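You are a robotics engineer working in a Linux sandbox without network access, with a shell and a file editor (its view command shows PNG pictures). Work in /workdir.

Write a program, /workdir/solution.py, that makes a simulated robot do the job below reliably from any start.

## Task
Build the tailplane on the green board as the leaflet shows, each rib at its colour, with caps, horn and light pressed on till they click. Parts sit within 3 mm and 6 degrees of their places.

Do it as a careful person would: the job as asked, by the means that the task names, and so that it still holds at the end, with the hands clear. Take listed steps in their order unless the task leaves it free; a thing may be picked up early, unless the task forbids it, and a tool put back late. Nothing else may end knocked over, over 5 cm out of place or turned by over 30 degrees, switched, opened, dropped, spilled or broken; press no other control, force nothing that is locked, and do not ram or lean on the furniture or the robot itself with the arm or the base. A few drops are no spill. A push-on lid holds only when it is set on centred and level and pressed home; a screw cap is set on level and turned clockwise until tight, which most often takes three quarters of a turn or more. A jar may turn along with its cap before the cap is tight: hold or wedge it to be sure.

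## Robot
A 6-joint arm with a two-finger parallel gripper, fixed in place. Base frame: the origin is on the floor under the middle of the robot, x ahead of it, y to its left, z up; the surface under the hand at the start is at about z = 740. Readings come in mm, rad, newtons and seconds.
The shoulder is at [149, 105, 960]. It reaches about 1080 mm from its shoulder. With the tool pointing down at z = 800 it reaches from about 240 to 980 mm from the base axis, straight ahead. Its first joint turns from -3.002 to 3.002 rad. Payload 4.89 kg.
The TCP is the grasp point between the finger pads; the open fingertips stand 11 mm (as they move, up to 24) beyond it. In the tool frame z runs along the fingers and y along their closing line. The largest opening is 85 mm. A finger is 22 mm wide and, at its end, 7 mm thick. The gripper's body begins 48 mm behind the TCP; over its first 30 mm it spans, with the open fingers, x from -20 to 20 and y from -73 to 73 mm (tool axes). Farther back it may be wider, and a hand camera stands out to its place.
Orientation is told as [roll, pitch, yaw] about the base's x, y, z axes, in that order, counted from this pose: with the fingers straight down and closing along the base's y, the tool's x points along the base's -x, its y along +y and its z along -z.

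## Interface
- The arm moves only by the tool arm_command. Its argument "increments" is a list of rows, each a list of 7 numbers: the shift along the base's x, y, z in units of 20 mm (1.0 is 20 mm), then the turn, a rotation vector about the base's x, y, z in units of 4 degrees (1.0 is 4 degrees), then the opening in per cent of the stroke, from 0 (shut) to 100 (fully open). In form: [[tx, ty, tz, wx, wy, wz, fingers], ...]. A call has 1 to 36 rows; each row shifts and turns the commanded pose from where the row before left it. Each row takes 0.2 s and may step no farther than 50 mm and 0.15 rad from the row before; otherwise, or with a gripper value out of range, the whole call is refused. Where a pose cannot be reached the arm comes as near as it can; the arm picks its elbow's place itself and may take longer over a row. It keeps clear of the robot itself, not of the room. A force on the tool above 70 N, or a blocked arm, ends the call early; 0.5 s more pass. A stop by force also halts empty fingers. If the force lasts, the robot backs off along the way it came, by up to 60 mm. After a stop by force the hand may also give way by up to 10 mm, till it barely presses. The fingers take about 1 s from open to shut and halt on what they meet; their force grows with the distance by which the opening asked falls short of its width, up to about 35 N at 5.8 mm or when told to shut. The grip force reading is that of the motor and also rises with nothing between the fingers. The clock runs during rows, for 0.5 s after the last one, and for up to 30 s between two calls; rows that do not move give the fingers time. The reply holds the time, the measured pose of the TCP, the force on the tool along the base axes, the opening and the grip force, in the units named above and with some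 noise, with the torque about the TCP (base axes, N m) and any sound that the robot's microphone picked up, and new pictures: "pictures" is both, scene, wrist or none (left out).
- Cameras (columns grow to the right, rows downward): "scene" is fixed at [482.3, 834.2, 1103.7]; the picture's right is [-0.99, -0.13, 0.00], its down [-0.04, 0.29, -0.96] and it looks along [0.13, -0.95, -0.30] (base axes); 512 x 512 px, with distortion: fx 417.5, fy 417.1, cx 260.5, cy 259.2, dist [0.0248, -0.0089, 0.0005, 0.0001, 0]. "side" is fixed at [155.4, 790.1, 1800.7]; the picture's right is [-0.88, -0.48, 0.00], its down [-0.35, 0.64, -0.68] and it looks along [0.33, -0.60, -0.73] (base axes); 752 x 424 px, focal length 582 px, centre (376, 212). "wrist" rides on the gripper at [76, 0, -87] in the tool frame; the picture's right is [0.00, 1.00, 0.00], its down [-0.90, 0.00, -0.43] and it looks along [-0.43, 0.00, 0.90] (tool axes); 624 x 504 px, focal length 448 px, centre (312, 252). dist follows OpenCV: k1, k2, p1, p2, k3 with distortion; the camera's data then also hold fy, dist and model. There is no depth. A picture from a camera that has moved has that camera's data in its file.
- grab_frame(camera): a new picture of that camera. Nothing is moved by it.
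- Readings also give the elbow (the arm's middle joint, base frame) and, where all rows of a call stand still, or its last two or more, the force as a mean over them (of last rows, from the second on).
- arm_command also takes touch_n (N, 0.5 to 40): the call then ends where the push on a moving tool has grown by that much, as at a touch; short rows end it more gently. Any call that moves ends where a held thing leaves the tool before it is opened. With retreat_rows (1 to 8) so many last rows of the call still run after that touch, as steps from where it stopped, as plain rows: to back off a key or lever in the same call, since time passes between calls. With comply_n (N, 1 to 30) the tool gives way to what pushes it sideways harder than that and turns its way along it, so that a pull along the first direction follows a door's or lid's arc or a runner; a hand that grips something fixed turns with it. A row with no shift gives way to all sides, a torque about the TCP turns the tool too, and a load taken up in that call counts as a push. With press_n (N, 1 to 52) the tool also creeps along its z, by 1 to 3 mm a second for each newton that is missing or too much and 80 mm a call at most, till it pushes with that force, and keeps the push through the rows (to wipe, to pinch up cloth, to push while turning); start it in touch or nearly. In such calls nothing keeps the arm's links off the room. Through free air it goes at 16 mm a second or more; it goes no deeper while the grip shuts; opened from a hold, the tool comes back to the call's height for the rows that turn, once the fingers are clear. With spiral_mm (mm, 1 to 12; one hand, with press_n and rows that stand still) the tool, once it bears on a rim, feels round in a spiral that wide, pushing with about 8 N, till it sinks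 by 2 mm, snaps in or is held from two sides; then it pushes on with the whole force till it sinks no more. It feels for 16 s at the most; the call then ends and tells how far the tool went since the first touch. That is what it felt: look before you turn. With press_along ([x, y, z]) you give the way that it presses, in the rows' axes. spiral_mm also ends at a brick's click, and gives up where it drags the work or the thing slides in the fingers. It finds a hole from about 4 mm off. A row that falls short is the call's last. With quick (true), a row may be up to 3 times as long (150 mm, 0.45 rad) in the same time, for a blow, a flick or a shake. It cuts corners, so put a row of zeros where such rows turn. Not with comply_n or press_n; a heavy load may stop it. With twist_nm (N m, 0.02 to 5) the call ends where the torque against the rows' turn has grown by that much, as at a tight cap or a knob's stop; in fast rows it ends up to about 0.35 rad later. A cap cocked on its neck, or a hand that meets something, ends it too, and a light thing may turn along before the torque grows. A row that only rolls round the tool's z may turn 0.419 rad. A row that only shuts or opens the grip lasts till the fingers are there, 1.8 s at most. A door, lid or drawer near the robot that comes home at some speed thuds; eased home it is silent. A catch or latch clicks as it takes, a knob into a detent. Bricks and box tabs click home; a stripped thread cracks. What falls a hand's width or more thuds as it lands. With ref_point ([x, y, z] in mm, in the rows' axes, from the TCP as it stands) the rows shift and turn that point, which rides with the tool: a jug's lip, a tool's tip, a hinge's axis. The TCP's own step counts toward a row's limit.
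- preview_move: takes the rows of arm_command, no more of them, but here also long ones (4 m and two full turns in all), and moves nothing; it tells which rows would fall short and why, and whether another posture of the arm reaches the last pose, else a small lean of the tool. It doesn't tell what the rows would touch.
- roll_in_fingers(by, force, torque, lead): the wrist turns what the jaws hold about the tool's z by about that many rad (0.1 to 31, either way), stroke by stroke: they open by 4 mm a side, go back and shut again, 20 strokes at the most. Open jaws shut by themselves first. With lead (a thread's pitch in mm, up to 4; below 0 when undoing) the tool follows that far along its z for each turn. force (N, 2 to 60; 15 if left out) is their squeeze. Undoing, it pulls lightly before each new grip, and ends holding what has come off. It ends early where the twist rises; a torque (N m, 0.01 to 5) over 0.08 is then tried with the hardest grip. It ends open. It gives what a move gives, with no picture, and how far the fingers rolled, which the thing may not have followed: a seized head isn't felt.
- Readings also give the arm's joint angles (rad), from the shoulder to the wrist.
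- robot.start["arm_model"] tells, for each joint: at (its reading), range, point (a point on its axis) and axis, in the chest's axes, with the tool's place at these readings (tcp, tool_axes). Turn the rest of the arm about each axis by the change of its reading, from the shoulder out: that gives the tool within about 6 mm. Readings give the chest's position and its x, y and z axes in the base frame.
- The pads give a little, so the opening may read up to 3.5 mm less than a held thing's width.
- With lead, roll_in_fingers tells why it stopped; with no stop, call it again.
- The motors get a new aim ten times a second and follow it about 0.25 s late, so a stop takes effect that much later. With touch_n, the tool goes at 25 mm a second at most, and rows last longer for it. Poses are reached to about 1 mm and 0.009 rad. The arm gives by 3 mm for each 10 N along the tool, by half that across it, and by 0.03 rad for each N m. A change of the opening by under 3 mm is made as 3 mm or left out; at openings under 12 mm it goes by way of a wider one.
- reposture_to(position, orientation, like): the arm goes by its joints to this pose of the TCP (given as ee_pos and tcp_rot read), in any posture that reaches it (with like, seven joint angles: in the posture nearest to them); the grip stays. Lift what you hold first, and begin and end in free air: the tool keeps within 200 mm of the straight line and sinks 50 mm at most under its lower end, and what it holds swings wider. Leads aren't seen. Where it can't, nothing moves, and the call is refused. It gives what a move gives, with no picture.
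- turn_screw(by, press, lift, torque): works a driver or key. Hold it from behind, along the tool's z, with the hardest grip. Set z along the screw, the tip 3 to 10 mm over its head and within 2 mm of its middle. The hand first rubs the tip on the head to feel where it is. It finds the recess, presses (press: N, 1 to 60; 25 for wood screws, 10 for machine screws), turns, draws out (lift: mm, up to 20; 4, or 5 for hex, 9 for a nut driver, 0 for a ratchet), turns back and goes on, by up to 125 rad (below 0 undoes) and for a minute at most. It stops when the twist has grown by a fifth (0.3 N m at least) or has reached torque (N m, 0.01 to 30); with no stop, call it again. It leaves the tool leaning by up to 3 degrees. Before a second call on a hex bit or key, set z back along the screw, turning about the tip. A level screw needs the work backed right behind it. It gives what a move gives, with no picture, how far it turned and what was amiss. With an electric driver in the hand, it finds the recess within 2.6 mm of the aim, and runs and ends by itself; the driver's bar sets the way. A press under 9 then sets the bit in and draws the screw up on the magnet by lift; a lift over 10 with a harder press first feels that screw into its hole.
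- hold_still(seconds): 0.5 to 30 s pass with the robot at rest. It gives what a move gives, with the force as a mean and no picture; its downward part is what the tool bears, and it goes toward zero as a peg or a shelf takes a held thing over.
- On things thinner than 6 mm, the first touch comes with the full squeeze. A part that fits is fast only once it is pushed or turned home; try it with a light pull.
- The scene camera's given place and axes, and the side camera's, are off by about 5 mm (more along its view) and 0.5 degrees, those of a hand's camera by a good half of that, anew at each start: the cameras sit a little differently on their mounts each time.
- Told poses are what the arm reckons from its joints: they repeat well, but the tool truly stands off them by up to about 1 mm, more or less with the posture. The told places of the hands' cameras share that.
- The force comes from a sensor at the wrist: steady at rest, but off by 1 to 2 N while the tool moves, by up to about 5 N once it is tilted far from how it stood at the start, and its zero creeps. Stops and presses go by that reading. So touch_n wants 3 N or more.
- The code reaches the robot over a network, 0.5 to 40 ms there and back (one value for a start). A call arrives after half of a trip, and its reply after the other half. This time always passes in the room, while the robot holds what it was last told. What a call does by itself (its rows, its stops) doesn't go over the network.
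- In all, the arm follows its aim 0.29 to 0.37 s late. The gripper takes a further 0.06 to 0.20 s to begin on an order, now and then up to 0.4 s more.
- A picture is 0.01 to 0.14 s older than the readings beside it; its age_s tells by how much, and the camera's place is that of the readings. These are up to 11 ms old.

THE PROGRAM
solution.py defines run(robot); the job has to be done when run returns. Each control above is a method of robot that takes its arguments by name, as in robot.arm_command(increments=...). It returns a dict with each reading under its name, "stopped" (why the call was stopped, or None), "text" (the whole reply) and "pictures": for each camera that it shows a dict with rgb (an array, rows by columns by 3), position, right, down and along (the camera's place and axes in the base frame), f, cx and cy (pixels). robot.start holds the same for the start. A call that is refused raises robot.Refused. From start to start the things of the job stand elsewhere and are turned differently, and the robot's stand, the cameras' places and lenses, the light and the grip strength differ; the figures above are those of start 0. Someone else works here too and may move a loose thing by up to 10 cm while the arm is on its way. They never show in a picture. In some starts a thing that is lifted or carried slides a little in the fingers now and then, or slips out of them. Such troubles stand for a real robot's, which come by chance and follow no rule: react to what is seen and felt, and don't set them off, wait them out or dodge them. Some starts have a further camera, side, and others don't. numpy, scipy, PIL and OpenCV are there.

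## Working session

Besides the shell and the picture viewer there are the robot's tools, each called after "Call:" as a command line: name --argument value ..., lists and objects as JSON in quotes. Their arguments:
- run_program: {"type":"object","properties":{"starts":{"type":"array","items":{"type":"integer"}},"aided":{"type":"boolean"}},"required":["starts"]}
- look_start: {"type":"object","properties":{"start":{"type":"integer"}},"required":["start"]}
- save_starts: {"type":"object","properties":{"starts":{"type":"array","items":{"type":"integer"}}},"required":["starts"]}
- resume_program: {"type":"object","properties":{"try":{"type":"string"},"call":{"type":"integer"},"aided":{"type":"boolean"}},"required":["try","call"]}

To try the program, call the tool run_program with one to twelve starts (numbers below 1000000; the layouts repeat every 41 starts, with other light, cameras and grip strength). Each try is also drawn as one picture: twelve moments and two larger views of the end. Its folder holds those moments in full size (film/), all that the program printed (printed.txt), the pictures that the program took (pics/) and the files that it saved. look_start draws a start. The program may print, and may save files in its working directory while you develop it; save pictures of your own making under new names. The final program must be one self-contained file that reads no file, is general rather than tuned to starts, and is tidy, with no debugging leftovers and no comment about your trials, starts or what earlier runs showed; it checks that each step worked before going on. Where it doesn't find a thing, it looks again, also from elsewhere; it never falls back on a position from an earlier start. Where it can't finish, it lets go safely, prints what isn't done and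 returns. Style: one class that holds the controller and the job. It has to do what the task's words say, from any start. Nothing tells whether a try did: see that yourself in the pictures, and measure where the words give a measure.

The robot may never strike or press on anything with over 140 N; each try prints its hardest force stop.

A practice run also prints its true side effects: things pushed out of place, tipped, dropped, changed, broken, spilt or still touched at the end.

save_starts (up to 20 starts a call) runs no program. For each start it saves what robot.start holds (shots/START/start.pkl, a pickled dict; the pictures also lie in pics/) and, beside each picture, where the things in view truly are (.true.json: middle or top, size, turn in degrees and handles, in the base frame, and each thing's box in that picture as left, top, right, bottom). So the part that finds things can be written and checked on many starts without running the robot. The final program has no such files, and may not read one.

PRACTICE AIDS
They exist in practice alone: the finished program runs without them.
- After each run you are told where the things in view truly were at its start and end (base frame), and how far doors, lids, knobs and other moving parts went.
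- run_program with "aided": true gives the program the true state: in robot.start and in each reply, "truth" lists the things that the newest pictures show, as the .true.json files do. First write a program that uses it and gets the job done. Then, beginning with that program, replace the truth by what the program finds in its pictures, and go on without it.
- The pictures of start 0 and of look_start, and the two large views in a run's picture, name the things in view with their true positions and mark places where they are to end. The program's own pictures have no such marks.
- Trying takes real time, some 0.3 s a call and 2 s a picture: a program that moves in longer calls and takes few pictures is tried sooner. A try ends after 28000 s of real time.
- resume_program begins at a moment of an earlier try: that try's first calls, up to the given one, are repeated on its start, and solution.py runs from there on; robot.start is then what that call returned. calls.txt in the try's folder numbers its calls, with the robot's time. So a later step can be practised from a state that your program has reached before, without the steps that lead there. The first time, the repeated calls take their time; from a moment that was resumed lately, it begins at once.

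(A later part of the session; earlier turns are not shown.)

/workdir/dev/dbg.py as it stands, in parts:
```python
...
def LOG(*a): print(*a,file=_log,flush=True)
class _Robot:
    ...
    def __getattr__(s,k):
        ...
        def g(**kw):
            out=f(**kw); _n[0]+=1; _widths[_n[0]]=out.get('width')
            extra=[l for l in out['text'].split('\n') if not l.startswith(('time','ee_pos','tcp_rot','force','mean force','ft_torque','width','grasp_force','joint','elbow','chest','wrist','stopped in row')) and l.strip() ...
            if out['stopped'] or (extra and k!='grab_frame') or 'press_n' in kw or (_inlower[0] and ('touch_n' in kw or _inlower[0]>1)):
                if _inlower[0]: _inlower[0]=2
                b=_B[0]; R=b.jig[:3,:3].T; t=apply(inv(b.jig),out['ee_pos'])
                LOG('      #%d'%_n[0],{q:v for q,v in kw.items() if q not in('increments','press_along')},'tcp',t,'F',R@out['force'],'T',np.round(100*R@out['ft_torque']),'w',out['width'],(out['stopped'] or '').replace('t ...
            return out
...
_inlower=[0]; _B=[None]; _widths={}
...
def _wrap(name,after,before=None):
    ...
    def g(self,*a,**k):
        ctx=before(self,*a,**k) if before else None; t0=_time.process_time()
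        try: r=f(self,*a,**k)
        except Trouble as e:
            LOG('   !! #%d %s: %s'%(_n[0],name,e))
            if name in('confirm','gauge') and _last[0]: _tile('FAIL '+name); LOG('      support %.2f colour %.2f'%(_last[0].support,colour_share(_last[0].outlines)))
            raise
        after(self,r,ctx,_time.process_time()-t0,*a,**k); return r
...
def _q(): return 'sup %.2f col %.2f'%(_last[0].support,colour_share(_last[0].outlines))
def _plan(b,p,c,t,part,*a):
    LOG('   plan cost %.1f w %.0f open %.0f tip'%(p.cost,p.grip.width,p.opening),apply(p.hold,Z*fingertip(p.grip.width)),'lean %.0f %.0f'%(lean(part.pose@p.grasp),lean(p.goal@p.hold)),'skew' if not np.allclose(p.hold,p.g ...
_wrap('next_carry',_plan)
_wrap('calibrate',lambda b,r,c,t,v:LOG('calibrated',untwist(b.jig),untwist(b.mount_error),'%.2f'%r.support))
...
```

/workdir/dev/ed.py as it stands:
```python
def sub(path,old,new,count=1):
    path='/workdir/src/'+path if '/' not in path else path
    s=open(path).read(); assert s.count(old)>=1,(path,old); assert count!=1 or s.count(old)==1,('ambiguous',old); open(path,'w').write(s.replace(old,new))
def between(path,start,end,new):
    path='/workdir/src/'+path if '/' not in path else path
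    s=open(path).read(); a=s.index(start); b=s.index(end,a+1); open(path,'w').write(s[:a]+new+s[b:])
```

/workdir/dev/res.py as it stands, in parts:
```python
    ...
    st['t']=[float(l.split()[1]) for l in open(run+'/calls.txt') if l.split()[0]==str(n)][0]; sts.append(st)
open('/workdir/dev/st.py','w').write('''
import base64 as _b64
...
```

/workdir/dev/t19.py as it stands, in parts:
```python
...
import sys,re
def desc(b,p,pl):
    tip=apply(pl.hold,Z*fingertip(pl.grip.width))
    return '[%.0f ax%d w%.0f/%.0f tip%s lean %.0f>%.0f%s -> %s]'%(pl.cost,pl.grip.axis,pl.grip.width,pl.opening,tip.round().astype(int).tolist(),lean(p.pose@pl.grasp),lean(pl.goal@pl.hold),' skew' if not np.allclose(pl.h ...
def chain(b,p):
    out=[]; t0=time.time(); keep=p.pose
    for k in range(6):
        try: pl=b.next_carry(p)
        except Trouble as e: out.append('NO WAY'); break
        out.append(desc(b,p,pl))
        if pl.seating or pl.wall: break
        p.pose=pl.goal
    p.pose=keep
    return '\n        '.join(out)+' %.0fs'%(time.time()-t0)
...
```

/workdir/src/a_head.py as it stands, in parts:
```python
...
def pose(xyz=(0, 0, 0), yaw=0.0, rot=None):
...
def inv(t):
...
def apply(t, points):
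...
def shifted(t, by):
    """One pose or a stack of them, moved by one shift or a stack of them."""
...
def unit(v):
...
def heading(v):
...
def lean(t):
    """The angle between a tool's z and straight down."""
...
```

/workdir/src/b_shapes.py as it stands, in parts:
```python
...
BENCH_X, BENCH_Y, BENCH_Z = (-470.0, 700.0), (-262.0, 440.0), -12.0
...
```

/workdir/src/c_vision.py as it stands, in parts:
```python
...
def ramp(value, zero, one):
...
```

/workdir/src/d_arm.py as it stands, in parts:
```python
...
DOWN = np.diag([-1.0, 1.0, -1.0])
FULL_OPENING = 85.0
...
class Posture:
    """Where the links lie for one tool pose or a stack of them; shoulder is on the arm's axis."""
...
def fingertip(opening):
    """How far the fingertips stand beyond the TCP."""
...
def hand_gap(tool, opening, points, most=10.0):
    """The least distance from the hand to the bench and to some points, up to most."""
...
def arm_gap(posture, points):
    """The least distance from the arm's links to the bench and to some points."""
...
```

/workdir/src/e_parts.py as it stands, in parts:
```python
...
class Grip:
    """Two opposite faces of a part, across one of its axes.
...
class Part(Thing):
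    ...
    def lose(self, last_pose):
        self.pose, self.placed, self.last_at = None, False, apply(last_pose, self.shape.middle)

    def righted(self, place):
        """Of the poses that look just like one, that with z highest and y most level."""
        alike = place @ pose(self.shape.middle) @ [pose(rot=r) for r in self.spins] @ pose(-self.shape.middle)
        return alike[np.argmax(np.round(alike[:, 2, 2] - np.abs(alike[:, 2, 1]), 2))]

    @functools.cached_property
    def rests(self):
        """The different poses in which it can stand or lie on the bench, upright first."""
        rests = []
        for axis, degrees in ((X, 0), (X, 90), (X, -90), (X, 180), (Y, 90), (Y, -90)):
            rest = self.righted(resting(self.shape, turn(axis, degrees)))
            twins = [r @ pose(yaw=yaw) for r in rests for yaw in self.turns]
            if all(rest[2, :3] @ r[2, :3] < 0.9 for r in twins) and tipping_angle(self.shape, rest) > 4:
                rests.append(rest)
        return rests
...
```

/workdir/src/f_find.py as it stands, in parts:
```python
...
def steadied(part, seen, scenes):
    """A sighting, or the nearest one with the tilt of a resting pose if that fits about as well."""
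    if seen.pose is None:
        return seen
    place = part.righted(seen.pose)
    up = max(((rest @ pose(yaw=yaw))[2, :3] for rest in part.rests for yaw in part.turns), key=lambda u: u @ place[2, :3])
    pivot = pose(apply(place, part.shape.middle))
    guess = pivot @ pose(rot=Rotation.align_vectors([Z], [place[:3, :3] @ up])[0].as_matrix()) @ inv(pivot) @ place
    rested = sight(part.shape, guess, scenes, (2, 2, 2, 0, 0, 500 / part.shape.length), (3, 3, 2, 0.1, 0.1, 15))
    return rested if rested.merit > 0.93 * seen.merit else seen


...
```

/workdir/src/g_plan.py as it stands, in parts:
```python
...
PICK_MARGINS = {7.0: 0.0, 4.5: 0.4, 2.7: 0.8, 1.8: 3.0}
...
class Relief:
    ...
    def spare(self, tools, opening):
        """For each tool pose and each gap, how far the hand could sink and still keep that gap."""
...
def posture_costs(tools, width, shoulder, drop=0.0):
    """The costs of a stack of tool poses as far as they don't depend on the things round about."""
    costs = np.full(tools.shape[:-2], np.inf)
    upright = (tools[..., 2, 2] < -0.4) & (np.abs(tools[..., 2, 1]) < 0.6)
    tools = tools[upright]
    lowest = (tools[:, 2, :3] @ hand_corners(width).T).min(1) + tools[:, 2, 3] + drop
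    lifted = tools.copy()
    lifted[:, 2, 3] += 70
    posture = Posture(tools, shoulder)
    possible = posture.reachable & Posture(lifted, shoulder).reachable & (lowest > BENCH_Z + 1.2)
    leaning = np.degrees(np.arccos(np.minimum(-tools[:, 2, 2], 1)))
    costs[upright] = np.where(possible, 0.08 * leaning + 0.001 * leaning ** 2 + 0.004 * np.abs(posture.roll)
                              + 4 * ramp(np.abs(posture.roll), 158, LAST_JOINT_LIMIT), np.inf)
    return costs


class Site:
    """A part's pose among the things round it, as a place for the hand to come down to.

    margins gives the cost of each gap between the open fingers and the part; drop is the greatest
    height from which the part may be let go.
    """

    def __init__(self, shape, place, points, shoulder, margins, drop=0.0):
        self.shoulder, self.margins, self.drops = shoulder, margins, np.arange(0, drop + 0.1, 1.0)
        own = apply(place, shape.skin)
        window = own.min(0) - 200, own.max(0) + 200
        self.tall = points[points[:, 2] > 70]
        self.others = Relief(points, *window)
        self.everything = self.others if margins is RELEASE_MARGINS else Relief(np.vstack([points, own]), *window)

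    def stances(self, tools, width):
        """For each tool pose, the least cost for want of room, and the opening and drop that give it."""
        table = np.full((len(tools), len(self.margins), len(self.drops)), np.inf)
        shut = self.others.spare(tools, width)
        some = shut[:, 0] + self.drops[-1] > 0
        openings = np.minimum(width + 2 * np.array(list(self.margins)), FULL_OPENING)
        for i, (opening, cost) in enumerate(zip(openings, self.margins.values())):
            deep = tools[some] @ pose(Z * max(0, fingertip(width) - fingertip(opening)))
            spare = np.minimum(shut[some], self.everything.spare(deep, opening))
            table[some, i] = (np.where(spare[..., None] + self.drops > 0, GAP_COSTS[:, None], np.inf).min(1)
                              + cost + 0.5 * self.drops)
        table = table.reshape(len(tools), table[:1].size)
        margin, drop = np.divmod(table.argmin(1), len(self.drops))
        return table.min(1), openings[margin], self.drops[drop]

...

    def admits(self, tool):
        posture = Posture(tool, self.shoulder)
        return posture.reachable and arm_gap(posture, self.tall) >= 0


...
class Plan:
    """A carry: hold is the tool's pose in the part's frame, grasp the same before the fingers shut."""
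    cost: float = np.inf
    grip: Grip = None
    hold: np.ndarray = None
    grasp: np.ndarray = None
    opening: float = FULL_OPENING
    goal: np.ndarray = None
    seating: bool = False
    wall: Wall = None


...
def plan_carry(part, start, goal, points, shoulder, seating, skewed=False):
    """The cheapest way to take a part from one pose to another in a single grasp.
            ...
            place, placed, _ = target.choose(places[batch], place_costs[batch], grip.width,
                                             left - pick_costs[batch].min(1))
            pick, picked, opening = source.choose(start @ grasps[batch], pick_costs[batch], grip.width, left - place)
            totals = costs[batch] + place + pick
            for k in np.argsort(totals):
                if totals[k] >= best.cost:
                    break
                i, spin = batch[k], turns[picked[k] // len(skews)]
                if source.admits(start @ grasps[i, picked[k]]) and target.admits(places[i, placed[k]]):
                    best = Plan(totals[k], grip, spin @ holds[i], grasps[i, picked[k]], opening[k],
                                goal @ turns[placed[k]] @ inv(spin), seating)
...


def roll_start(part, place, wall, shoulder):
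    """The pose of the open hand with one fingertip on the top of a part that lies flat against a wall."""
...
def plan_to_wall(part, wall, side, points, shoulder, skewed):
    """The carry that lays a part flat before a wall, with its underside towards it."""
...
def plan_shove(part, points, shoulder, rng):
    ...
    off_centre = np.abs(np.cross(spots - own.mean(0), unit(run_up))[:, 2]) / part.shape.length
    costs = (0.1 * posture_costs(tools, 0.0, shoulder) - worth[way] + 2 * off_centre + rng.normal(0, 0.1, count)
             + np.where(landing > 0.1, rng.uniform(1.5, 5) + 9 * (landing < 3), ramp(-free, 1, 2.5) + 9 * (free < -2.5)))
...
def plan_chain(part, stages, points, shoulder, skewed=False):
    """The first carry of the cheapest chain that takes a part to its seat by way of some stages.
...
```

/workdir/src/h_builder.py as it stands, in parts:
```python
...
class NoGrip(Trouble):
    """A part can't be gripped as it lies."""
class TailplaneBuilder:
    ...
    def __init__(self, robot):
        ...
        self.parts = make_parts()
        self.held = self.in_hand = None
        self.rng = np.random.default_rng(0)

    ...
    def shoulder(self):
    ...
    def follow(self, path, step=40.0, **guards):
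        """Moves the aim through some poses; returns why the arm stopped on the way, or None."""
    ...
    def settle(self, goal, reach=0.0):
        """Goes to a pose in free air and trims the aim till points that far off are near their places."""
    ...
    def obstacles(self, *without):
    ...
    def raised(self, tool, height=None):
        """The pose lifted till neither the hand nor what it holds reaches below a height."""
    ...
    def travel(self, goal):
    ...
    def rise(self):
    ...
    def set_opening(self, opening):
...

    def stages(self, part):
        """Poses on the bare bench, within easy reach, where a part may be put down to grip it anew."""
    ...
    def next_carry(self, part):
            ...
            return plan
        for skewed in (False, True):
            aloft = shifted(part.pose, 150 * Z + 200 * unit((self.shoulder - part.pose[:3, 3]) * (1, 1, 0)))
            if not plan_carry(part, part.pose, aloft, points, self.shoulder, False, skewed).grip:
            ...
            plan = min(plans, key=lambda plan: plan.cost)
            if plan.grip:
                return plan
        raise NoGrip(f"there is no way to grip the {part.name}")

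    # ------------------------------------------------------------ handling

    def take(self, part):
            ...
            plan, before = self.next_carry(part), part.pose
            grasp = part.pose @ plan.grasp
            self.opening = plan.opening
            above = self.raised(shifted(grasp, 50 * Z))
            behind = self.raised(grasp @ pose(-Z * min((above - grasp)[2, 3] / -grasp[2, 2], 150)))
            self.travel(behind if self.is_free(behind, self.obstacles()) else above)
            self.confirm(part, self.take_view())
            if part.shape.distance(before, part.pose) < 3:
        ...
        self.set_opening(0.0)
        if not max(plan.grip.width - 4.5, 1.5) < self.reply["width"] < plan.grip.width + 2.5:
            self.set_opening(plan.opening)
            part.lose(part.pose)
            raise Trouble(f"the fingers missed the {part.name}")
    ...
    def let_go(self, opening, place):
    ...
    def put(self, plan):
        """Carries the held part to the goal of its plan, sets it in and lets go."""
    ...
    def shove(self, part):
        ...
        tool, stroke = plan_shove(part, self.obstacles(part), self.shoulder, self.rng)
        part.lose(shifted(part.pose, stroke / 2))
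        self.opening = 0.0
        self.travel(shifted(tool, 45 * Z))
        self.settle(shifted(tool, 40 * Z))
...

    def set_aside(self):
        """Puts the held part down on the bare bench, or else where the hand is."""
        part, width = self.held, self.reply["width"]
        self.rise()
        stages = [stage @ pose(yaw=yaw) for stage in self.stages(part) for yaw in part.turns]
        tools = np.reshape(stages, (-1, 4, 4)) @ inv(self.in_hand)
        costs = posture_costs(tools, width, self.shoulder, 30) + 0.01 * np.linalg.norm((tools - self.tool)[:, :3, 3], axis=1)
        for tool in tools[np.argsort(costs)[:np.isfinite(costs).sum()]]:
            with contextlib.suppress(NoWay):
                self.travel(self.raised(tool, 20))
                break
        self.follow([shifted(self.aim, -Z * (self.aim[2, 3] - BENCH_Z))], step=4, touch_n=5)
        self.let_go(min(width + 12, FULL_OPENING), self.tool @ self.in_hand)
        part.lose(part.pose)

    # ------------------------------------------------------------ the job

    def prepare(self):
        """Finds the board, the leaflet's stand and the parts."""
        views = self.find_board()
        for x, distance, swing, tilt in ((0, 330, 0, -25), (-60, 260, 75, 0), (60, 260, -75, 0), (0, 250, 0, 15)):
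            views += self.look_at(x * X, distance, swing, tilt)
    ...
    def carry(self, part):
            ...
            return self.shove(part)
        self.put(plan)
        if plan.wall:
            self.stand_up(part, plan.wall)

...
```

```bash
cd /workdir/dev && cat > /tmp/e.py <<'EOF'
from ed import *
sub('g_plan.py','''    upright = (tools[..., 2, 2] < -0.4) & (np.abs(tools[..., 2, 1]) < 0.6)
''','''    upright = tools[..., 2, 2] < -0.4
''')
sub('g_plan.py','''class Site:
''','''def stand_off(tools):
    """Where a straight descent ends; a hand that is tilted sideways goes on from there along its fingers."""
    return shifted(tools, -36 * np.abs(tools[..., 2, 1:2]) * tools[..., :3, 2])


class Site:
''')
sub('g_plan.py','''        own = apply(place, shape.skin)
        window = own.min(0) - 200, own.max(0) + 200
''','''        self.own = own = apply(place, shape.skin)
        window = own.min(0) - 200, own.max(0) + 200
''')
sub('g_plan.py','''            spare = np.minimum(shut[some], self.everything.spare(deep, opening))
''','''            spare = np.minimum(shut[some], self.everything.spare(stand_off(deep), opening))
            tilted = np.abs(deep[:, 2, 1]) > 0.02
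            spare[tilted] = np.minimum(spare[tilted], self.others.spare(deep[tilted], opening))
''')
sub('g_plan.py','''    def admits(self, tool):
        posture = Posture(tool, self.shoulder)
        return posture.reachable and arm_gap(posture, self.tall) >= 0
''','''    def admits(self, tool, opening=None):
        """Whether the arm has room and, if an opening is given, the open hand clears the part."""
        posture = Posture(tool, self.shoulder)
        return (posture.reachable and arm_gap(posture, self.tall) >= 0
                and (opening is None or hand_gap(tool, opening, self.own) > 1))
''')
sub('g_plan.py','''if source.admits(start @ grasps[i, picked[k]]) and''','''if source.admits(start @ grasps[i, picked[k]], opening[k]) and''')
sub('g_plan.py','''def roll_start(''','''def pinches(own, rot, rng, count=90):
    """Random tool poses of one turn with some points between the pads, the widths held and the costs.

    A pinch is good where the two contacts face each other and lie well within the pads.
    """
    local = np.float32(own @ rot)
    tips = rng.choice(local, count) + np.float32(Z * rng.uniform(3, 10, (count, 1)))
    outside = np.maximum(np.abs(local[:, 0] - tips[:, :1]) - 11, local[:, 2] - tips[:, 2:])
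    outward = np.float32([-local[:, 1], local[:, 1]])[:, None]
    outer, inner = (np.where(outside < limit, outward, -1e4) for limit in (1, -2.5))
    faces = inner.max(-1)
    weights = np.exp(np.maximum(inner - faces[..., None], -20) / 0.4)
    contacts = weights @ local / weights.sum(-1)[..., None]
    widths = faces.sum(0)
    costs = (3 * (outer.max(-1) - faces).sum(0) + 0.03 * np.linalg.norm(contacts.mean(0) - local.mean(0), axis=1)
             + 30 * np.square((contacts[1] - contacts[0])[:, ::2]).sum(1) / (widths + 3) ** 2
             + 3 * ramp(tips[:, 2] - contacts[..., 2].max(0), 6, 2.5))
    widths = np.clip(2 * np.round(widths / 2), 2, FULL_OPENING - 5)
    spots = np.c_[tips[:, 0], (faces[1] - faces[0]) / 2, tips[:, 2] - fingertip(widths)]
    return shifted(pose(rot=rot), spots @ rot.T), widths, costs + 100 * (faces.sum(0) > FULL_OPENING - 6)


def plan_pinch(part, points, shoulder, rng, count=260):
    """Any hold at all on a part that lies awkwardly, good enough to lift it out."""
    site = Site(part.shape, part.pose, points, shoulder, PICK_MARGINS)
    own = rng.permutation(apply(part.pose, np.vstack([part.shape.corners, part.shape.points])))[:1500]
    angles = rng.normal(0, (25, 25, 1500 / part.shape.length), (count, 3)) * rng.random((count, 3))
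    angles[:, 2] += heading(part.pose[:, 0]) + rng.choice([0, 90, 180, 270], count, p=[0.42, 0.08] * 2)
    rots = Rotation.from_euler("xyz", angles, degrees=True).as_matrix() @ DOWN
    tools, widths, costs = map(np.concatenate, zip(*[pinches(own, rot, rng) for rot in rots]))
    openings = np.zeros(len(tools))
    for width in np.unique(widths):
        some = np.flatnonzero((widths == width) & (costs < 14))
        room, openings[some], _ = site.stances(tools[some], width)
        costs[some] += room + 0.5 * posture_costs(tools[some], width, shoulder)
    costs[openings == 0] = np.inf
    for i in np.argsort(costs)[:50]:
        if costs[i] < 24 and site.admits(tools[i], openings[i]):
            hold = inv(part.pose) @ tools[i]
            return Plan(costs[i], Grip(1, (0, widths[i]), ()), hold, hold, openings[i])
    return Plan()


def roll_start(''')
sub('h_builder.py','''            if plan.grip:
                return plan
        raise NoGrip''','''            if plan.grip:
                return plan
        plan = plan_pinch(part, points, self.shoulder, self.rng)
        if plan.grip:
            return plan
        raise NoGrip''')
sub('t19.py'.join(['/workdir/dev/','']),'''def desc(b,p,pl):
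''','''def desc(b,p,pl):
    if pl.goal is None: return '[%.0f PINCH w%.0f/%.0f tip%s lean %.0f side %.0f]'%(pl.cost,pl.grip.width,pl.opening,apply(pl.hold,Z*fingertip(pl.grip.width)).round().astype(int).tolist(),lean(p.pose@pl.grasp),np.degrees(np.arcsin((p.pose@pl.grasp)[2,1])))
''')
EOF
PYTHONPATH=. python /tmp/e.py; cat /tmp/c0.txt /tmp/c1.txt | sort -n > /tmp/rib_old.txt; L=$(grep -E "NOWAY|skew" /tmp/rib_old.txt | cut -d' ' -f1 | paste -sd,)
export OMP_NUM_THREADS=1 OPENBLAS_NUM_THREADS=1; (timeout 500 python cover.py $L 0 > /tmp/c0.txt &  timeout 500 python cover.py $L 1 > /tmp/c1.txt; wait); cat /tmp/c0.txt /tmp/c1.txt | sort -n | sed 's/ start[0-9]*//; s/, /,/g; s/ rib//' | cut -c1-150
```

```text
3 yellow [-187,-34,14] up [0,-72,-69] yaw 107 [18 ax2 w34/66 tip[3,0,17] lean 25>0 skew -> up[0,-1,0] at[41,-203]] WALL 6s
25 white [-46,-19,37] up [2,94,33] yaw 86 [35 ax2 w34/56 tip[-32,-3,17] lean 39>10 skew -> up[0,1,0] at[-41,-203]] WALL 5sTraceback (most recent call last):
  File "/workdir/dev/cover.py", line 11, in <module>
    try: pl=b.next_carry(p); d=desc(b,p,pl)+(' WALL' if pl.wall else '')
            ~~~~~~~~~~~~^^^
  File "<string>", line 2023, in next_carry
  File "<string>", line 1502, in plan_pinch
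  File "<string>", line 1390, in stances
ValueError: attempt to get argmin of an empty sequence
Traceback (most recent call last):
  File "/workdir/dev/cover.py", line 11, in <module>
    try: pl=b.next_carry(p); d=desc(b,p,pl)+(' WALL' if pl.wall else '')
            ~~~~~~~~~~~~^^^
  File "<string>", line 2023, in next_carry
  File "<string>", line 1502, in plan_pinch
  File "<string>", line 1390, in stances
ValueError: attempt to get argmin of an empty sequence
```

```bash
cd /workdir/dev && cat > /tmp/e.py <<'EOF'
from ed import *
sub('g_plan.py','''table.reshape(len(tools), table[:1].size)''','''table.reshape(len(tools), len(self.margins) * len(self.drops))''')
sub('h_builder.py','''        for skewed in (False, True):
            aloft''','''        for skewed in (False, ):
            aloft''')
EOF
PYTHONPATH=. python /tmp/e.py; L=$(grep -E "NOWAY|skew" /tmp/rib_old.txt | cut -d' ' -f1 | paste -sd,)
export OMP_NUM_THREADS=1 OPENBLAS_NUM_THREADS=1; (timeout 500 python cover.py $L 0 > /tmp/c0.txt &  timeout 500 python cover.py $L 1 > /tmp/c1.txt; wait); cat /tmp/c0.txt /tmp/c1.txt | sort -n | sed 's/ start[0-9]*//; s/, /,/g; s/ rib//; s/ yaw [-0-9]*//' | cut -c1-150
```

```text
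3 yellow [-187,-34,14] up [0,-72,-69] [5 PINCH w18/32 tip[103,11,14] lean 21 side -20] 4s
4 green [-227,-4,-9] up [0,100,0] [9 PINCH w34/39 tip[-44,-1,17] lean 0 side -0] 3s
6 black [-210,-24,0] up [0,82,58] [8 PINCH w12/26 tip[42,-3,27] lean 1 side 1] 2s
22 green [-99,8,36] up [10,89,44] [9 PINCH w18/32 tip[96,-5,6] lean 15 side 1] 2s
24 black [-143,3,31] up [0,72,70] [13 ax2 w34/48 tip[8,0,17] lean 44>0 -> up[0,1,0] at[-41,-203]] WALL 10s
25 white [-46,-19,37] up [2,94,33] [2 PINCH w34/48 tip[-47,-15,13] lean 6 side -6] 2s
30 green [-453,-125,0] up [-12,-92,-38] [31 ax2 w34/38 tip[-17,0,17] lean 31>30 -> up[0,-1,0] at[-41,-203]] WALL 2s
31 blue [-259,-113,4] up [0,100,0] [4 PINCH w18/32 tip[94,-5,8] lean 6 side -0] 2s
32 black [-222,-29,0] up [0,-82,57] [11 ax1 w6/11 tip[8,0,24] lean 56>0 -> SEAT] 0s
33 white [-210,-56,0] up [0,83,56] [9 PINCH w12/26 tip[-43,-2,28] lean 6 side -4] 1s
47 yellow [-228,-89,3] up [0,-62,78] [13 ax1 w6/11 tip[-12,0,26] lean 38>0 -> SEAT] 0s
48 green [-372,-120,17] up [-24,-78,57] [17 ax2 w34/39 tip[-22,3,17] lean 36>10 -> up[0,-1,0] at[41,-203]] WALL 8s
51 white [-1,-5,31] up [0,-100,0] [5 PINCH w30/44 tip[-56,12,14] lean 4 side -3] 2s
55 yellow [-225,-90,3] up [0,-62,79] [18 ax1 w6/11 tip[18,0,26] lean 47>30 -> up[0,0,1] at[-302,-46]] 3s
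59 white [17,22,40] up [0,84,55] [19 ax2 w34/38 tip[8,0,17] lean 33>0 -> up[0,1,0] at[-41,-203]] WALL 4s
72 red [-329,-104,16] up [-2,62,79] [5 PINCH w6/20 tip[92,-1,15] lean 33 side 25] 2s
73 yellow [-151,7,31] up [0,-100,0] [3 PINCH w36/50 tip[-53,10,17] lean 2 side -2] 2s
74 green [-143,15,32] up [0,67,74] [12 ax2 w34/48 tip[8,-2,17] lean 48>0 -> up[0,1,0] at[-41,-203]] WALL 5s
75 blue [-145,-25,31] up [4,-75,-66] [13 ax2 w34/48 tip[-17,2,17] lean 42>0 -> up[0,-1,0] at[41,-203]] WALL 2s
77 white [37,8,39] up [0,-87,50] [5 PINCH w34/39 tip[10,9,14] lean 12 side -12] 4s
81 yellow [-146,0,29] up [-3,-78,-62] [16 ax2 w34/48 tip[8,0,17] lean 38>0 -> up[0,-1,0] at[41,-203]] WALL 2s
82 green [-402,-83,11] up [-27,-69,-68] [7 PINCH w12/26 tip[-24,2,7] lean 7 side 7] 3s
83 blue [-138,-31,34] up [21,59,78] [10 ax1 w6/20 tip[-22,0,24] lean 36>10 -> SEAT] 0s
99 yellow [-96,-12,32] up [9,95,29] [2 PINCH w34/48 tip[-41,-9,15] lean 2 side -2] 3s
100 green [-402,-111,17] up [0,56,83] [5 PINCH w6/20 tip[62,-3,19] lean 22 side -15] 2s
103 white [61,16,38] up [0,91,42] [4 PINCH w18/32 tip[83,-7,6] lean 11 side -10] 3s
106 red [-304,-80,13] up [-14,-68,72] [4 PINCH w6/20 tip[60,2,24] lean 24 side -24] 2s
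107 yellow [-113,-10,35] up [14,-77,63] [26 ax1 w6/10 tip[-32,0,10] lean 54>10 -> up[0,0,1] at[-350,2]] 4s
109 blue [-115,-17,35] up [16,-73,67] [19 ax1 w6/11 tip[-32,0,13] lean 48>0 -> up[0,0,1] at[-302,-46]] 5s
127 blue [-213,-36,-1] up [-2,-88,-48] [7 PINCH w2/16 tip[62,0,2] lean 6 side -6] 1s
129 white [-55,-2,37] up [-2,92,-39] [3 PINCH w34/48 tip[-46,-4,17] lean 25 side 24] 2s
132 red [-291,-48,11] up [-11,-67,73] [9 ax1 w6/11 tip[8,0,14] lean 43>0 -> SEAT] 1s
134 green [-375,-99,16] up [-1,-68,73] [5 PINCH w18/32 tip[98,7,6] lean 27 side 27] 3s
136 black [-305,-83,2] up [-15,99,0] [1 PINCH w34/48 tip[43,-6,17] lean 1 side 1] 2s
137 white [-50,7,31] up [0,100,0] [8 PINCH w68/82 tip[-22,-1,6] lean 26 side 9] 2s
150 red [-263,-13,2] up [0,-72,69] [7 ax1 w6/15 tip[8,0,19] lean 46>0 -> SEAT] 0s
152 green [-139,8,33] up [0,55,84] [14 ax2 w34/48 tip[8,-2,17] lean 57>0 -> up[0,1,0] at[-41,-203]] WALL 11s
154 black [-299,-46,10] up [-11,60,79] [5 ax1 w6/20 tip[8,0,19] lean 38>0 -> SEAT] 0s
163 white [62,13,34] up [0,76,65] [10 PINCH w18/23 tip[84,-6,6] lean 15 side -13] 2s
181 white [40,5,38] up [0,-91,41] [8 PINCH w68/82 tip[-22,3,9] lean 11 side 9] 2s
184 red [-224,-23,3] up [0,-62,79] [7 ax1 w6/15 tip[13,0,18] lean 39>10 -> SEAT] 0s
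187 blue [-259,-78,1] up [-14,99,-1] [1 PINCH w34/48 tip[45,-3,17] lean 3 side 1] 2s
189 white [-3,0,31] up [0,-100,0] [7 PINCH w68/82 tip[-21,6,9] lean 21 side -14] 2s
202 red [-358,-102,4] up [0,-100,0] [4 PINCH w28/42 tip[82,9,12] lean 7 side -7] 3s
206 black [-158,-17,29] up [2,-93,36] [3 PINCH w34/48 tip[-47,8,15] lean 12 side 12] 3s
207 white [-4,-23,31] up [1,-100,0] [2 PINCH w34/48 tip[-40,11,17] lean 1 side 1] 3s
209 red [-352,-111,4] up [0,-100,0] [4 PINCH w18/32 tip[109,9,8] lean 0 side -0] 4s
210 yellow [-160,-9,28] up [0,-86,51] [12 ax1 w6/20 tip[18,0,25] lean 59>0 -> SEAT] 0s
211 green [-105,9,37] up [8,-86,50] [9 PINCH w62/76 tip[69,5,21] lean 16 side 15] 2s
212 blue [-116,-7,37] up [16,-76,64] [6 PINCH w18/32 tip[92,6,7] lean 26 side -26] 3s
230 blue [-20,15,41] up [0,-77,63] [12 ax1 w6/15 tip[-12,0,26] lean 51>0 -> SEAT] 1s
237 green [-139,35,33] up [0,59,81] [14 ax2 w34/48 tip[-7,-2,17] lean 54>0 -> up[0,1,0] at[-41,-203]] WALL 11s
238 blue [-110,-7,36] up [14,-73,67] [7 PINCH w6/20 tip[-55,0,21] lean 44 side 44] 2s
239 black [-221,-12,-1] up [0,89,46] [8 PINCH w18/27 tip[88,-4,7] lean 1 side -1] 2s
255 green [-351,-84,3] up [-8,-100,-3] [6 PINCH w28/42 tip[75,3,14] lean 8 side -0] 3s
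256 blue [-146,-13,29] up [-7,-77,-63] [18 ax2 w34/48 tip[-22,0,17] lean 39>0 -> up[0,-1,0] at[41,-203]] WALL 2s
257 black [-220,-21,-2] up [0,92,40] [18 PINCH w10/24 tip[-42,-1,28] lean 1 side 1] 2s
263 green [-114,6,38] up [14,-74,66] [6 PINCH w18/27 tip[96,10,5] lean 25 side -25] 3s
266 white [-107,-32,32] up [15,-83,53] [22 ax1 w6/20 tip[-27,0,24] lean 58>0 -> SEAT] 3s
283 black [-80,34,44] up [31,62,72] [10 ax1 w6/20 tip[18,0,25] lean 44>0 -> SEAT] 0s
287 red [-272,-32,10] up [-9,61,79] [7 ax1 w6/11 tip[-2,0,14] lean 38>0 -> SEAT] 0s
288 yellow [-142,-44,31] up [22,65,72] [7 ax1 w6/15 tip[-12,0,20] lean 44>0 -> SEAT] 0s
289 green [-372,-81,5] up [-19,86,-47] [7 PINCH w18/32 tip[98,-3,10] lean 1 side -0] 2s
292 white [61,3,38] up [0,92,40] [7 PINCH w72/85 tip[45,-4,6] lean 14 side 13] 2s
306 yellow [-143,-14,33] up [9,-75,-66] [15 ax2 w34/39 tip[-22,2,17] lean 42>0 -> up[0,-1,0] at[41,-203]] WALL 2s
307 green [-284,-18,-2] up [0,92,39] [4 PINCH w34/48 tip[11,-6,15] lean 1 side -1] 2s
```

```bash
cd /workdir/dev && export OMP_NUM_THREADS=1 OPENBLAS_NUM_THREADS=1; (timeout 550 python t19.py 'main|red rib|block' > /tmp/c0.txt &  timeout 550 python t19.py 'root br|elev|root cap|light|horn' > /tmp/c1.txt; wait); cat /tmp/c0.txt /tmp/c1.txt | tr -d '\n' | sed 's/ \+/ /g; s/, /,/g; s/\([0-9]s\)/\1\n/g' | cut -c1-330
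```

```text
main spar up [0. 1. 0.] [6 ax2 w28/42 tip[0,-2,14] lean 0>0 -> up[0,1,0] at[0,6]] 2s
root bracket up [0. 1. 0.] [38 ax0 w32/36 tip[-5,2,12] lean 60>30 -> SEAT] 1s
root bracket up [ 0. -1. 0.] [26 ax0 w32/46 tip[-5,2,17] lean 30>60 -> up[0,0,1] at[22,-190]] [2 ax0 w32/46 tip[-5,0,10] lean 0>0 -> SEAT] 2s
root bracket up [-0.2 -0. -1. ] [11 ax1 w18/32 tip[-4,0,12] lean 30>50 -> up[-1,0,0] at[-2,-202]] [14 ax1 w18/32 tip[-1,0,9] lean 50>40 -> up[0,0,1] at[-2,-178]] [2 ax0 w32/46 tip[-5,0,10] lean 0>0 -> SEAT] 5s
root bracket up [-1. 0. 0.] [14 ax1 w18/32 tip[-1,0,9] lean 50>40 -> up[0,0,1] at[-2,-178]] [2 ax0 w32/46 tip[-5,0,10] lean 0>0 -> SEAT] 1sTraceback (most recent call last):
  File "/workdir/dev/t19.py", line 26, in <module>
    print(p.name,'up',r[2,:3].round(1),'\n       ',chain(b,p),flush=True)
                                                   ~~~~~^^^^^
  File "/workdir/dev/t19.py", line 10, in chain
    try: pl=b.next_carry(p)
            ~~~~~~~~~~~~^^^
  File "<string>", line 2009, in next_carry
  File "<string>", line 1433, in plan_carry
  File "<string>", line 1370, in __init__
  File "<string>", line 43, in apply
TypeError: 'NoneType' object is not subscriptable
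Traceback (most recent call last):
  File "/workdir/dev/t19.py", line 26, in <module>
    print(p.name,'up',r[2,:3].round(1),'\n       ',chain(b,p),flush=True)
                                                   ~~~~~^^^^^
  File "/workdir/dev/t19.py", line 10, in chain
    try: pl=b.next_carry(p)
            ~~~~~~~~~~~~^^^
  File "<string>", line 2009, in next_carry
  File "<string>", line 1433, in plan_carry
  File "<string>", line 1370, in __init__
  File "<string>", line 43, in apply
TypeError: 'NoneType' object is not subscriptable
```

```bash
cd /workdir/dev && cat > /tmp/e.py <<'EOF'
from ed import *
sub('/workdir/dev/t19.py','if pl.seating or pl.wall: break','if pl.seating or pl.wall or pl.goal is None: break')
sub('g_plan.py','''    own = rng.permutation(apply(part.pose, np.vstack([part.shape.corners, part.shape.points])))[:1500]
''','')
sub('g_plan.py','pinches(own, rot, rng) for','pinches(site.own, rot, rng) for')
sub('g_plan.py','''    """A carry: hold is the tool's pose in the part's frame, grasp the same before the fingers shut."""''',
'''    """A carry: hold is the tool's pose in the part's frame, grasp the same before the fingers shut.

    Without a goal, the part is only lifted out of where it lies.
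    """''')
between('h_builder.py','    def stages(','    # ------------------------------------------------------------ handling','''    def stages(self, part, rests):
        """Poses on the bare bench, within easy reach, where a part may be put down; the roomiest first."""
        cell, low = 4.0, np.array([BENCH_X[0], BENCH_Y[0]])
        bare = np.ones((int(np.ptp(BENCH_X) / cell), int(np.ptp(BENCH_Y) / cell)), np.uint8)
        last = np.array(bare.shape) - 1
        bare[tuple(np.clip((self.obstacles(part)[:, :2] - low) // cell, 0, last).astype(int).T)] = 0
        room = np.pad(cv2.distanceTransform(bare, cv2.DIST_L2, 5)[9:-9, 9:-9], 9) * cell
        spots = np.argwhere(bare[::3, ::3]) * 3
        off_reach = np.abs(np.hypot(*(low + spots * cell - self.shoulder[:2]).T) - 600)
        spots, off_reach = spots[off_reach < 200], off_reach[off_reach < 200]
        stages = []
        for rest, yaw in itertools.product(rests, (0, 90, 180, 270)):
            rest = pose(yaw=yaw) @ rest
            rest = shifted(rest, -apply(rest, part.shape.middle) * (1, 1, 0))
            outline = np.unique(apply(rest, part.shape.points)[:, :2] // (2 * cell), axis=0).astype(int) * 2 + 1
            least = room[tuple(np.clip(spots[:, None] + outline, 0, last).T)].min(0)
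            worth = (least > 12) * np.minimum(least, 120) * (1 - off_reach / 400)
            for _ in range(3):
                if worth.any():
                    spot = spots[worth.argmax()]
                    stages.append((worth.max(), shifted(rest, np.r_[low + spot * cell, 0])))
                    worth[np.linalg.norm(spots - spot, axis=1) * cell < 200] = 0
        return [stage for _, stage in sorted(stages, key=lambda stage: -stage[0])]

    def next_carry(self, part):
        """The plan that takes a part to its seat, or to where it can be gripped better."""
        points = self.obstacles(part)
        plan = plan_carry(part, part.pose, part.target, points, self.shoulder, True)
        if plan.cost < 20:
            return plan
        aloft = shifted(part.pose, 150 * Z + 200 * unit((self.shoulder - part.pose[:3, 3]) * (1, 1, 0)))
        steady = part.nearest_rest(part.pose)[2, :3] @ part.pose[2, :3] > 0.99
        for skewed in (False, True)[:1 + steady]:
            if not plan_carry(part, part.pose, aloft, points, self.shoulder, False, skewed).grip:
                continue
            plans = [plan_chain(part, self.stages(part, part.rests), points, self.shoulder, skewed)]
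            if not plans[0].grip:
                plans += [plan_to_wall(part, wall, side, points, self.shoulder, skewed)
                          for wall in part.walls for side in (0, 180)]
            plan = min(plans, key=lambda plan: plan.cost)
            if plan.grip:
                return plan
        plan = Plan() if part is self.cleared else plan_pinch(part, points, self.shoulder, self.rng)
        if not plan.grip:
            raise NoGrip(f"there is no way to grip the {part.name}")
        return plan

''')
sub('h_builder.py','''        self.held = self.in_hand = None
''','''        self.held = self.in_hand = self.cleared = None
''')
sub('h_builder.py','''        grasp = part.pose @ plan.grasp
        self.follow([shifted(grasp, Z * (self.aim - grasp)[2, 3]), shifted(grasp, 40 * Z)])
        self.settle(shifted(grasp, 40 * Z))
        deepest = shifted(grasp, -Z * plan.grip.sink)
        if self.follow([deepest, deepest], step=5, touch_n=7) and self.tool[2, 3] > grasp[2, 3] + 1.5:
''','''        self.cleared, grasp = None, part.pose @ plan.grasp
        ready, deepest = stand_off(grasp), grasp @ pose(Z * plan.grip.sink)
        self.follow([shifted(ready, Z * (self.aim - ready)[2, 3]), shifted(ready, 40 * Z)])
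        self.settle(shifted(ready, 40 * Z))
        if self.follow([ready, deepest, deepest], step=5, touch_n=7) and self.tool[2, 3] > grasp[2, 3] + 1.5:
''')
sub('h_builder.py','''        if not max(plan.grip.width - 4.5, 1.5) < self.reply["width"] < plan.grip.width + 2.5:
            self.set_opening(plan.opening)
''','''        least, most = (0, plan.grip.width + 4) if plan.goal is None else plan.grip.width + np.array([-4.5, 2.5])
        if not max(least, 1.5) < self.reply["width"] < most:
            self.set_opening(plan.opening)
            self.follow([ready])
''')
between('h_builder.py','    def set_aside(','    # ------------------------------------------------------------ the job','''    def set_aside(self):
        """Puts the held part down on the bare bench, tilted as it is, or else where the hand is."""
        part, width = self.held, self.reply["width"]
        self.rise()
        place = self.tool @ self.in_hand
        place = pose(yaw=-heading(place[:, 0])) @ place
        place = shifted(place, Z * (BENCH_Z - apply(place, part.shape.corners)[:, 2].min()))
        tools = np.reshape(self.stages(part, [place]), (-1, 4, 4)) @ inv(self.in_hand)
        costs = (posture_costs(tools, width, self.shoulder, 30) + np.arange(len(tools))
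                 + 0.01 * np.linalg.norm((tools - self.tool)[:, :3, 3], axis=1))
        for tool in tools[np.argsort(costs)[:np.isfinite(costs).sum()]]:
            if hand_gap(self.raised(tool, BENCH_Z + 4), min(width + 14, FULL_OPENING), self.obstacles()) > 3:
                with contextlib.suppress(NoWay):
                    self.travel(self.raised(tool, 20))
                    break
        self.follow([shifted(self.aim, -Z * (self.aim[2, 3] - BENCH_Z))], step=4, touch_n=4)
        self.let_go(min(width + 14, FULL_OPENING), self.tool @ self.in_hand)
        part.lose(part.pose)
        self.cleared = part

''')
sub('h_builder.py','''        self.put(plan)
        if plan.wall:
''','''        if plan.goal is None:
            return self.set_aside()
        self.put(plan)
        if plan.wall:
''')
sub('h_builder.py','''        part.lose(shifted(part.pose, stroke / 2))
        self.opening = 0.0
''','''        part.lose(shifted(part.pose, stroke / 2))
        self.opening, self.cleared = 0.0, None
''')
sub('g_plan.py','rng.normal(0, 0.1, count)','rng.normal(0, 0.1, count) + rng.normal(0, 0.5, len(shifts))[way]')
sub('e_parts.py','''    @functools.cached_property
    def rests(self):''','''    def nearest_rest(self, place):
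        return max((rest @ pose(yaw=yaw) for rest in self.rests for yaw in self.turns),
                   key=lambda rest: rest[2, :3] @ place[2, :3])

    @functools.cached_property
    def rests(self):''')
sub('f_find.py','''    up = max(((rest @ pose(yaw=yaw))[2, :3] for rest in part.rests for yaw in part.turns), key=lambda u: u @ place[2, :3])
''','''    up = part.nearest_rest(place)[2, :3]
''')
sub('/workdir/dev/dbg.py','''            if out['stopped'] or (extra and k!='grab_frame') or''','''            if k=='grab_frame': return out
            if out['stopped'] or extra or''')
sub('/workdir/dev/dbg.py','''def _plan(b,p,c,t,part,*a):
''','''def _plan(b,p,c,t,part,*a):
    if p.goal is None: return LOG('   plan cost PINCH %.1f w %.0f open %.0f tip'%(p.cost,p.grip.width,p.opening),apply(p.hold,Z*fingertip(p.grip.width)).round(),'lean %.0f'%lean(part.pose@p.grasp),'%.1fs'%t)
''')
sub('/workdir/dev/dbg.py','''        except Trouble as e:
''','''        except Trouble as e:
            _inlower[0]=0
''')
EOF
PYTHONPATH=. python /tmp/e.py; export OMP_NUM_THREADS=1 OPENBLAS_NUM_THREADS=1; P='spar|block|bracket|elev|cap|string|rod|light|horn';(timeout 560 python cover.py $P 0 > /tmp/c0.txt &  timeout 560 python cover.py $P 1 > /tmp/c1.txt; wait); cat /tmp/c0.txt /tmp/c1.txt | sort -n > /tmp/rest.txt; wc -l /tmp/rest.txt;  grep -E "NOWAY|PINCH|skew" /tmp/rest.txt | sed 's/ start[0-9]*//; s/, /,/g; s/ rib//; s/ yaw [-0-9]*//' | cut -c1-150
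```

```text
167 /tmp/rest.txt
26 main spar [-9,-128,-2] up [0,-89,45] NOWAY 3s
38 elevator [79,-65,46] up [20,98,3] [1 PINCH w12/26 tip[-13,13,6] lean 4 side -3] 5s
78 main spar [-2,-125,-1] up [0,86,-52] NOWAY 4s
89 tip bracket [52,-10,33] up [-53,-67,52] [1 PINCH w34/48 tip[-54,0,11] lean 3 side -3] 2s
90 elevator [161,28,62] up [-3,100,0] [1 PINCH w12/26 tip[-18,-19,6] lean 4 side -0] 5s
113 tip block [-225,85,17] up [0,-80,-60] [1 PINCH w36/50 tip[2,-24,19] lean 5 side -5] 4s
140 root bracket [-94,-13,23] up [-34,93,15] [7 PINCH w6/15 tip[-60,5,2] lean 3 side 1] 2s
166 root bracket [-57,107,17] up [0,-57,82] [5 PINCH w76/81 tip[-27,-4,-1] lean 1 side -0] 3s
167 tip bracket [42,-32,20] up [0,0,-100] [1 PINCH w76/85 tip[-27,8,9] lean 6 side -2] 2s
182 main spar [22,5,11] up [0,-87,50] [3 PINCH w30/44 tip[-5,5,12] lean 5 side 5] 5s
216 tip block [-107,102,35] up [-28,71,65] [2 PINCH w40/54 tip[53,-5,14] lean 11 side -11] 5s
245 elevator [199,46,27] up [0,-94,35] [5 PINCH w12/26 tip[-61,-19,6] lean 21 side -21] 4s
260 hinge spar [30,-140,-1] up [0,85,52] [10 PINCH w12/26 tip[-36,-2,21] lean 28 side -28] 2s
296 tip bracket [61,-19,36] up [-68,1,73] [1 PINCH w6/20 tip[-42,0,19] lean 2 side 2] 2s
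```

```bash
cd /workdir/dev && grep -v -E "NOWAY|PINCH|skew" /tmp/rest.txt | sed 's/ start[0-9]*//; s/, /,/g; s/ rib//; s/ yaw [-0-9]*//; s/ tip\[[^]]*\]//' | awk '{c=$0; sub(/.*\] \[/,"",c); split(c,a," "); if (a[1]>11) print}' | cut -c1-130 | head -70
```

```text
8 root block [-276,134,-2] up [0,100,0] [26 ax2 w34/43 lean 40>50 -> up[1,0,0] at[-374,-46]] 4s
9 tip block [-39,139,27] up [-31,12,94] [14 ax1 w51/65 lean 19>0 -> SEAT] 0s
11 tip bracket [-48,57,26] up [-46,-88,-15] [12 ax0 w32/37 lean 27>10 -> up[0,-1,0] at[22,-190]] 8s
13 root cap [-8,-86,36] up [100,-1,0] [21 ax1 w16/30 lean 60>30 -> up[0,0,1] at[-2,-202]] 12s
15 front stringer [110,47,38] up [-21,68,71] [12 ax1 w10/24 lean 43>10 -> SEAT] 1s
19 horn [-29,-82,35] up [0,98,-21] [24 ax0 w24/38 lean 42>60 -> up[0,0,1] at[226,-214]] 5s
34 root block [-197,80,20] up [1,72,69] [16 ax1 w20/34 lean 46>0 -> SEAT] 1s
35 tip block [-285,137,8] up [0,0,100] [12 ax1 w51/65 lean 0>0 -> SEAT] 0s
36 root bracket [-97,-1,33] up [14,99,2] [19 ax2 w18/23 lean 2>10 -> up[0,1,0] at[-182,-190]] 9s
39 root cap [-42,-76,36] up [100,0,0] [21 ax1 w16/30 lean 60>30 -> up[0,0,1] at[-2,-202]] 15s
40 tip cap [170,-151,-4] up [-100,-1,0] [23 ax1 w16/30 lean 30>60 -> up[0,0,1] at[202,-214]] 9s
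44 light [238,-3,-3] up [-100,0,0] [35 ax1 w18/32 lean 30>60 -> SEAT] 8s
53 hinge spar [-66,-68,10] up [0,92,40] [17 ax2 w28/33 lean 24>0 -> up[0,1,0] at[0,-6]] WALL 4s
60 root block [-157,56,33] up [-19,-47,86] [13 ax1 w20/34 lean 31>0 -> SEAT] 1s
63 tip bracket [-89,14,52] up [-22,-20,96] [21 ax0 w32/36 lean 15>20 -> SEAT] 2s
65 root cap [76,-132,-4] up [100,0,0] [22 ax1 w16/30 lean 30>60 -> up[0,0,1] at[-2,-202]] 8s
66 tip cap [144,-105,8] up [-100,0,0] [15 ax2 w16/30 lean 0>0 -> up[-1,0,0] at[-2,-202]] 38s
70 light [308,-84,-3] up [100,0,0] [21 ax1 w18/32 lean 30>60 -> up[0,0,1] at[190,-214]] 10s
87 tip block [102,60,47] up [-46,35,82] [16 ax1 w51/65 lean 35>0 -> SEAT] 0s
96 light [333,-51,-3] up [-100,0,0] [27 ax1 w18/32 lean 60>30 -> SEAT] 8s
97 horn [140,-121,4] up [55,82,17] [34 ax0 w14/19 lean 56>30 -> SEAT] 2s
114 root bracket [-130,98,35] up [26,-68,68] [14 ax0 w32/46 lean 47>0 -> SEAT] 1s
115 tip bracket [-201,52,9] up [0,-100,0] [32 ax0 w32/41 lean 50>40 -> SEAT] 2s
116 elevator [195,-61,21] up [-4,79,61] [19 ax1 w48/54 lean 54>20 -> SEAT] 1s
123 horn [240,-124,-5] up [0,98,-21] [21 ax0 w24/38 lean 52>50 -> up[0,0,1] at[202,-214]] 2s
139 tip block [-53,101,35] up [-31,60,74] [16 ax2 w34/39 lean 53>2 -> up[0,1,0] at[-338,-10]] 13s
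149 horn [253,-169,-2] up [-97,0,-25] [33 ax1 w6/20 lean 54>50 -> SEAT] 3s
165 tip block [-193,176,14] up [0,-100,0] [25 ax2 w34/48 lean 30>60 -> up[1,0,0] at[-266,-46]] 2s
170 tip cap [119,-95,36] up [-100,0,0] [22 ax1 w16/30 lean 60>30 -> up[0,0,1] at[-2,-202]] 23s
175 horn [61,-103,34] up [0,92,-38] [41 ax0 w14/28 lean 63>50 -> SEAT] 3s
191 tip block [-148,159,8] up [0,0,100] [17 ax1 w51/60 lean 0>0 -> SEAT] 0s
193 tip bracket [-152,40,49] up [0,-100,0] [26 ax0 w32/46 lean 30>60 -> up[0,0,1] at[22,-190]] 3s
201 horn [158,-130,-1] up [60,74,-31] [15 ax0 w24/29 lean 37>8 -> up[0,1,0] at[-2,-190]] 6s
218 tip bracket [-51,91,17] up [35,-80,-49] [12 ax2 w18/23 lean 37>0 -> up[0,-1,0] at[22,-190]] 6s
220 root cap [130,-131,-4] up [100,0,0] [27 ax1 w16/21 lean 60>30 -> up[0,0,1] at[178,-202]] 11s
221 tip cap [201,-141,-4] up [-100,0,0] [27 ax1 w16/21 lean 30>60 -> up[0,0,1] at[178,-202]] 10s
226 horn [53,-90,35] up [0,98,-21] [21 ax0 w24/38 lean 52>50 -> up[0,0,1] at[-2,-202]] 2s
242 tip block [-353,175,8] up [0,0,100] [18 ax1 w51/65 lean 10>10 -> SEAT] 0s
244 tip bracket [105,20,30] up [58,81,6] [27 ax1 w18/32 lean 65>40 -> up[0,0,1] at[-2,-178]] 3s
267 root block [-157,69,31] up [-22,76,61] [20 ax1 w20/25 lean 50>10 -> SEAT] 5s
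268 tip block [-117,113,32] up [-40,54,74] [22 ax1 w51/56 lean 42>0 -> SEAT] 1s
272 root cap [-36,-88,36] up [-100,1,0] [22 ax1 w16/30 lean 30>60 -> up[0,0,1] at[166,-214]] 13s
277 light [219,28,-3] up [100,0,0] [19 ax2 w19/24 lean 10>10 -> up[1,0,0] at[226,-214]] 43s
294 tip block [111,50,52] up [-40,-41,82] [17 ax1 w51/65 lean 35>0 -> SEAT] 0s
299 tip cap [181,-156,-4] up [100,0,0] [22 ax1 w16/30 lean 60>30 -> up[0,0,1] at[202,-214]] 6s
301 rear stringer [236,13,-5] up [0,47,88] [18 ax1 w10/15 lean 28>0 -> SEAT] 0s
304 horn [215,-156,-5] up [0,98,-21] [22 ax0 w24/38 lean 62>40 -> up[0,0,1] at[226,-214]] 3s
```

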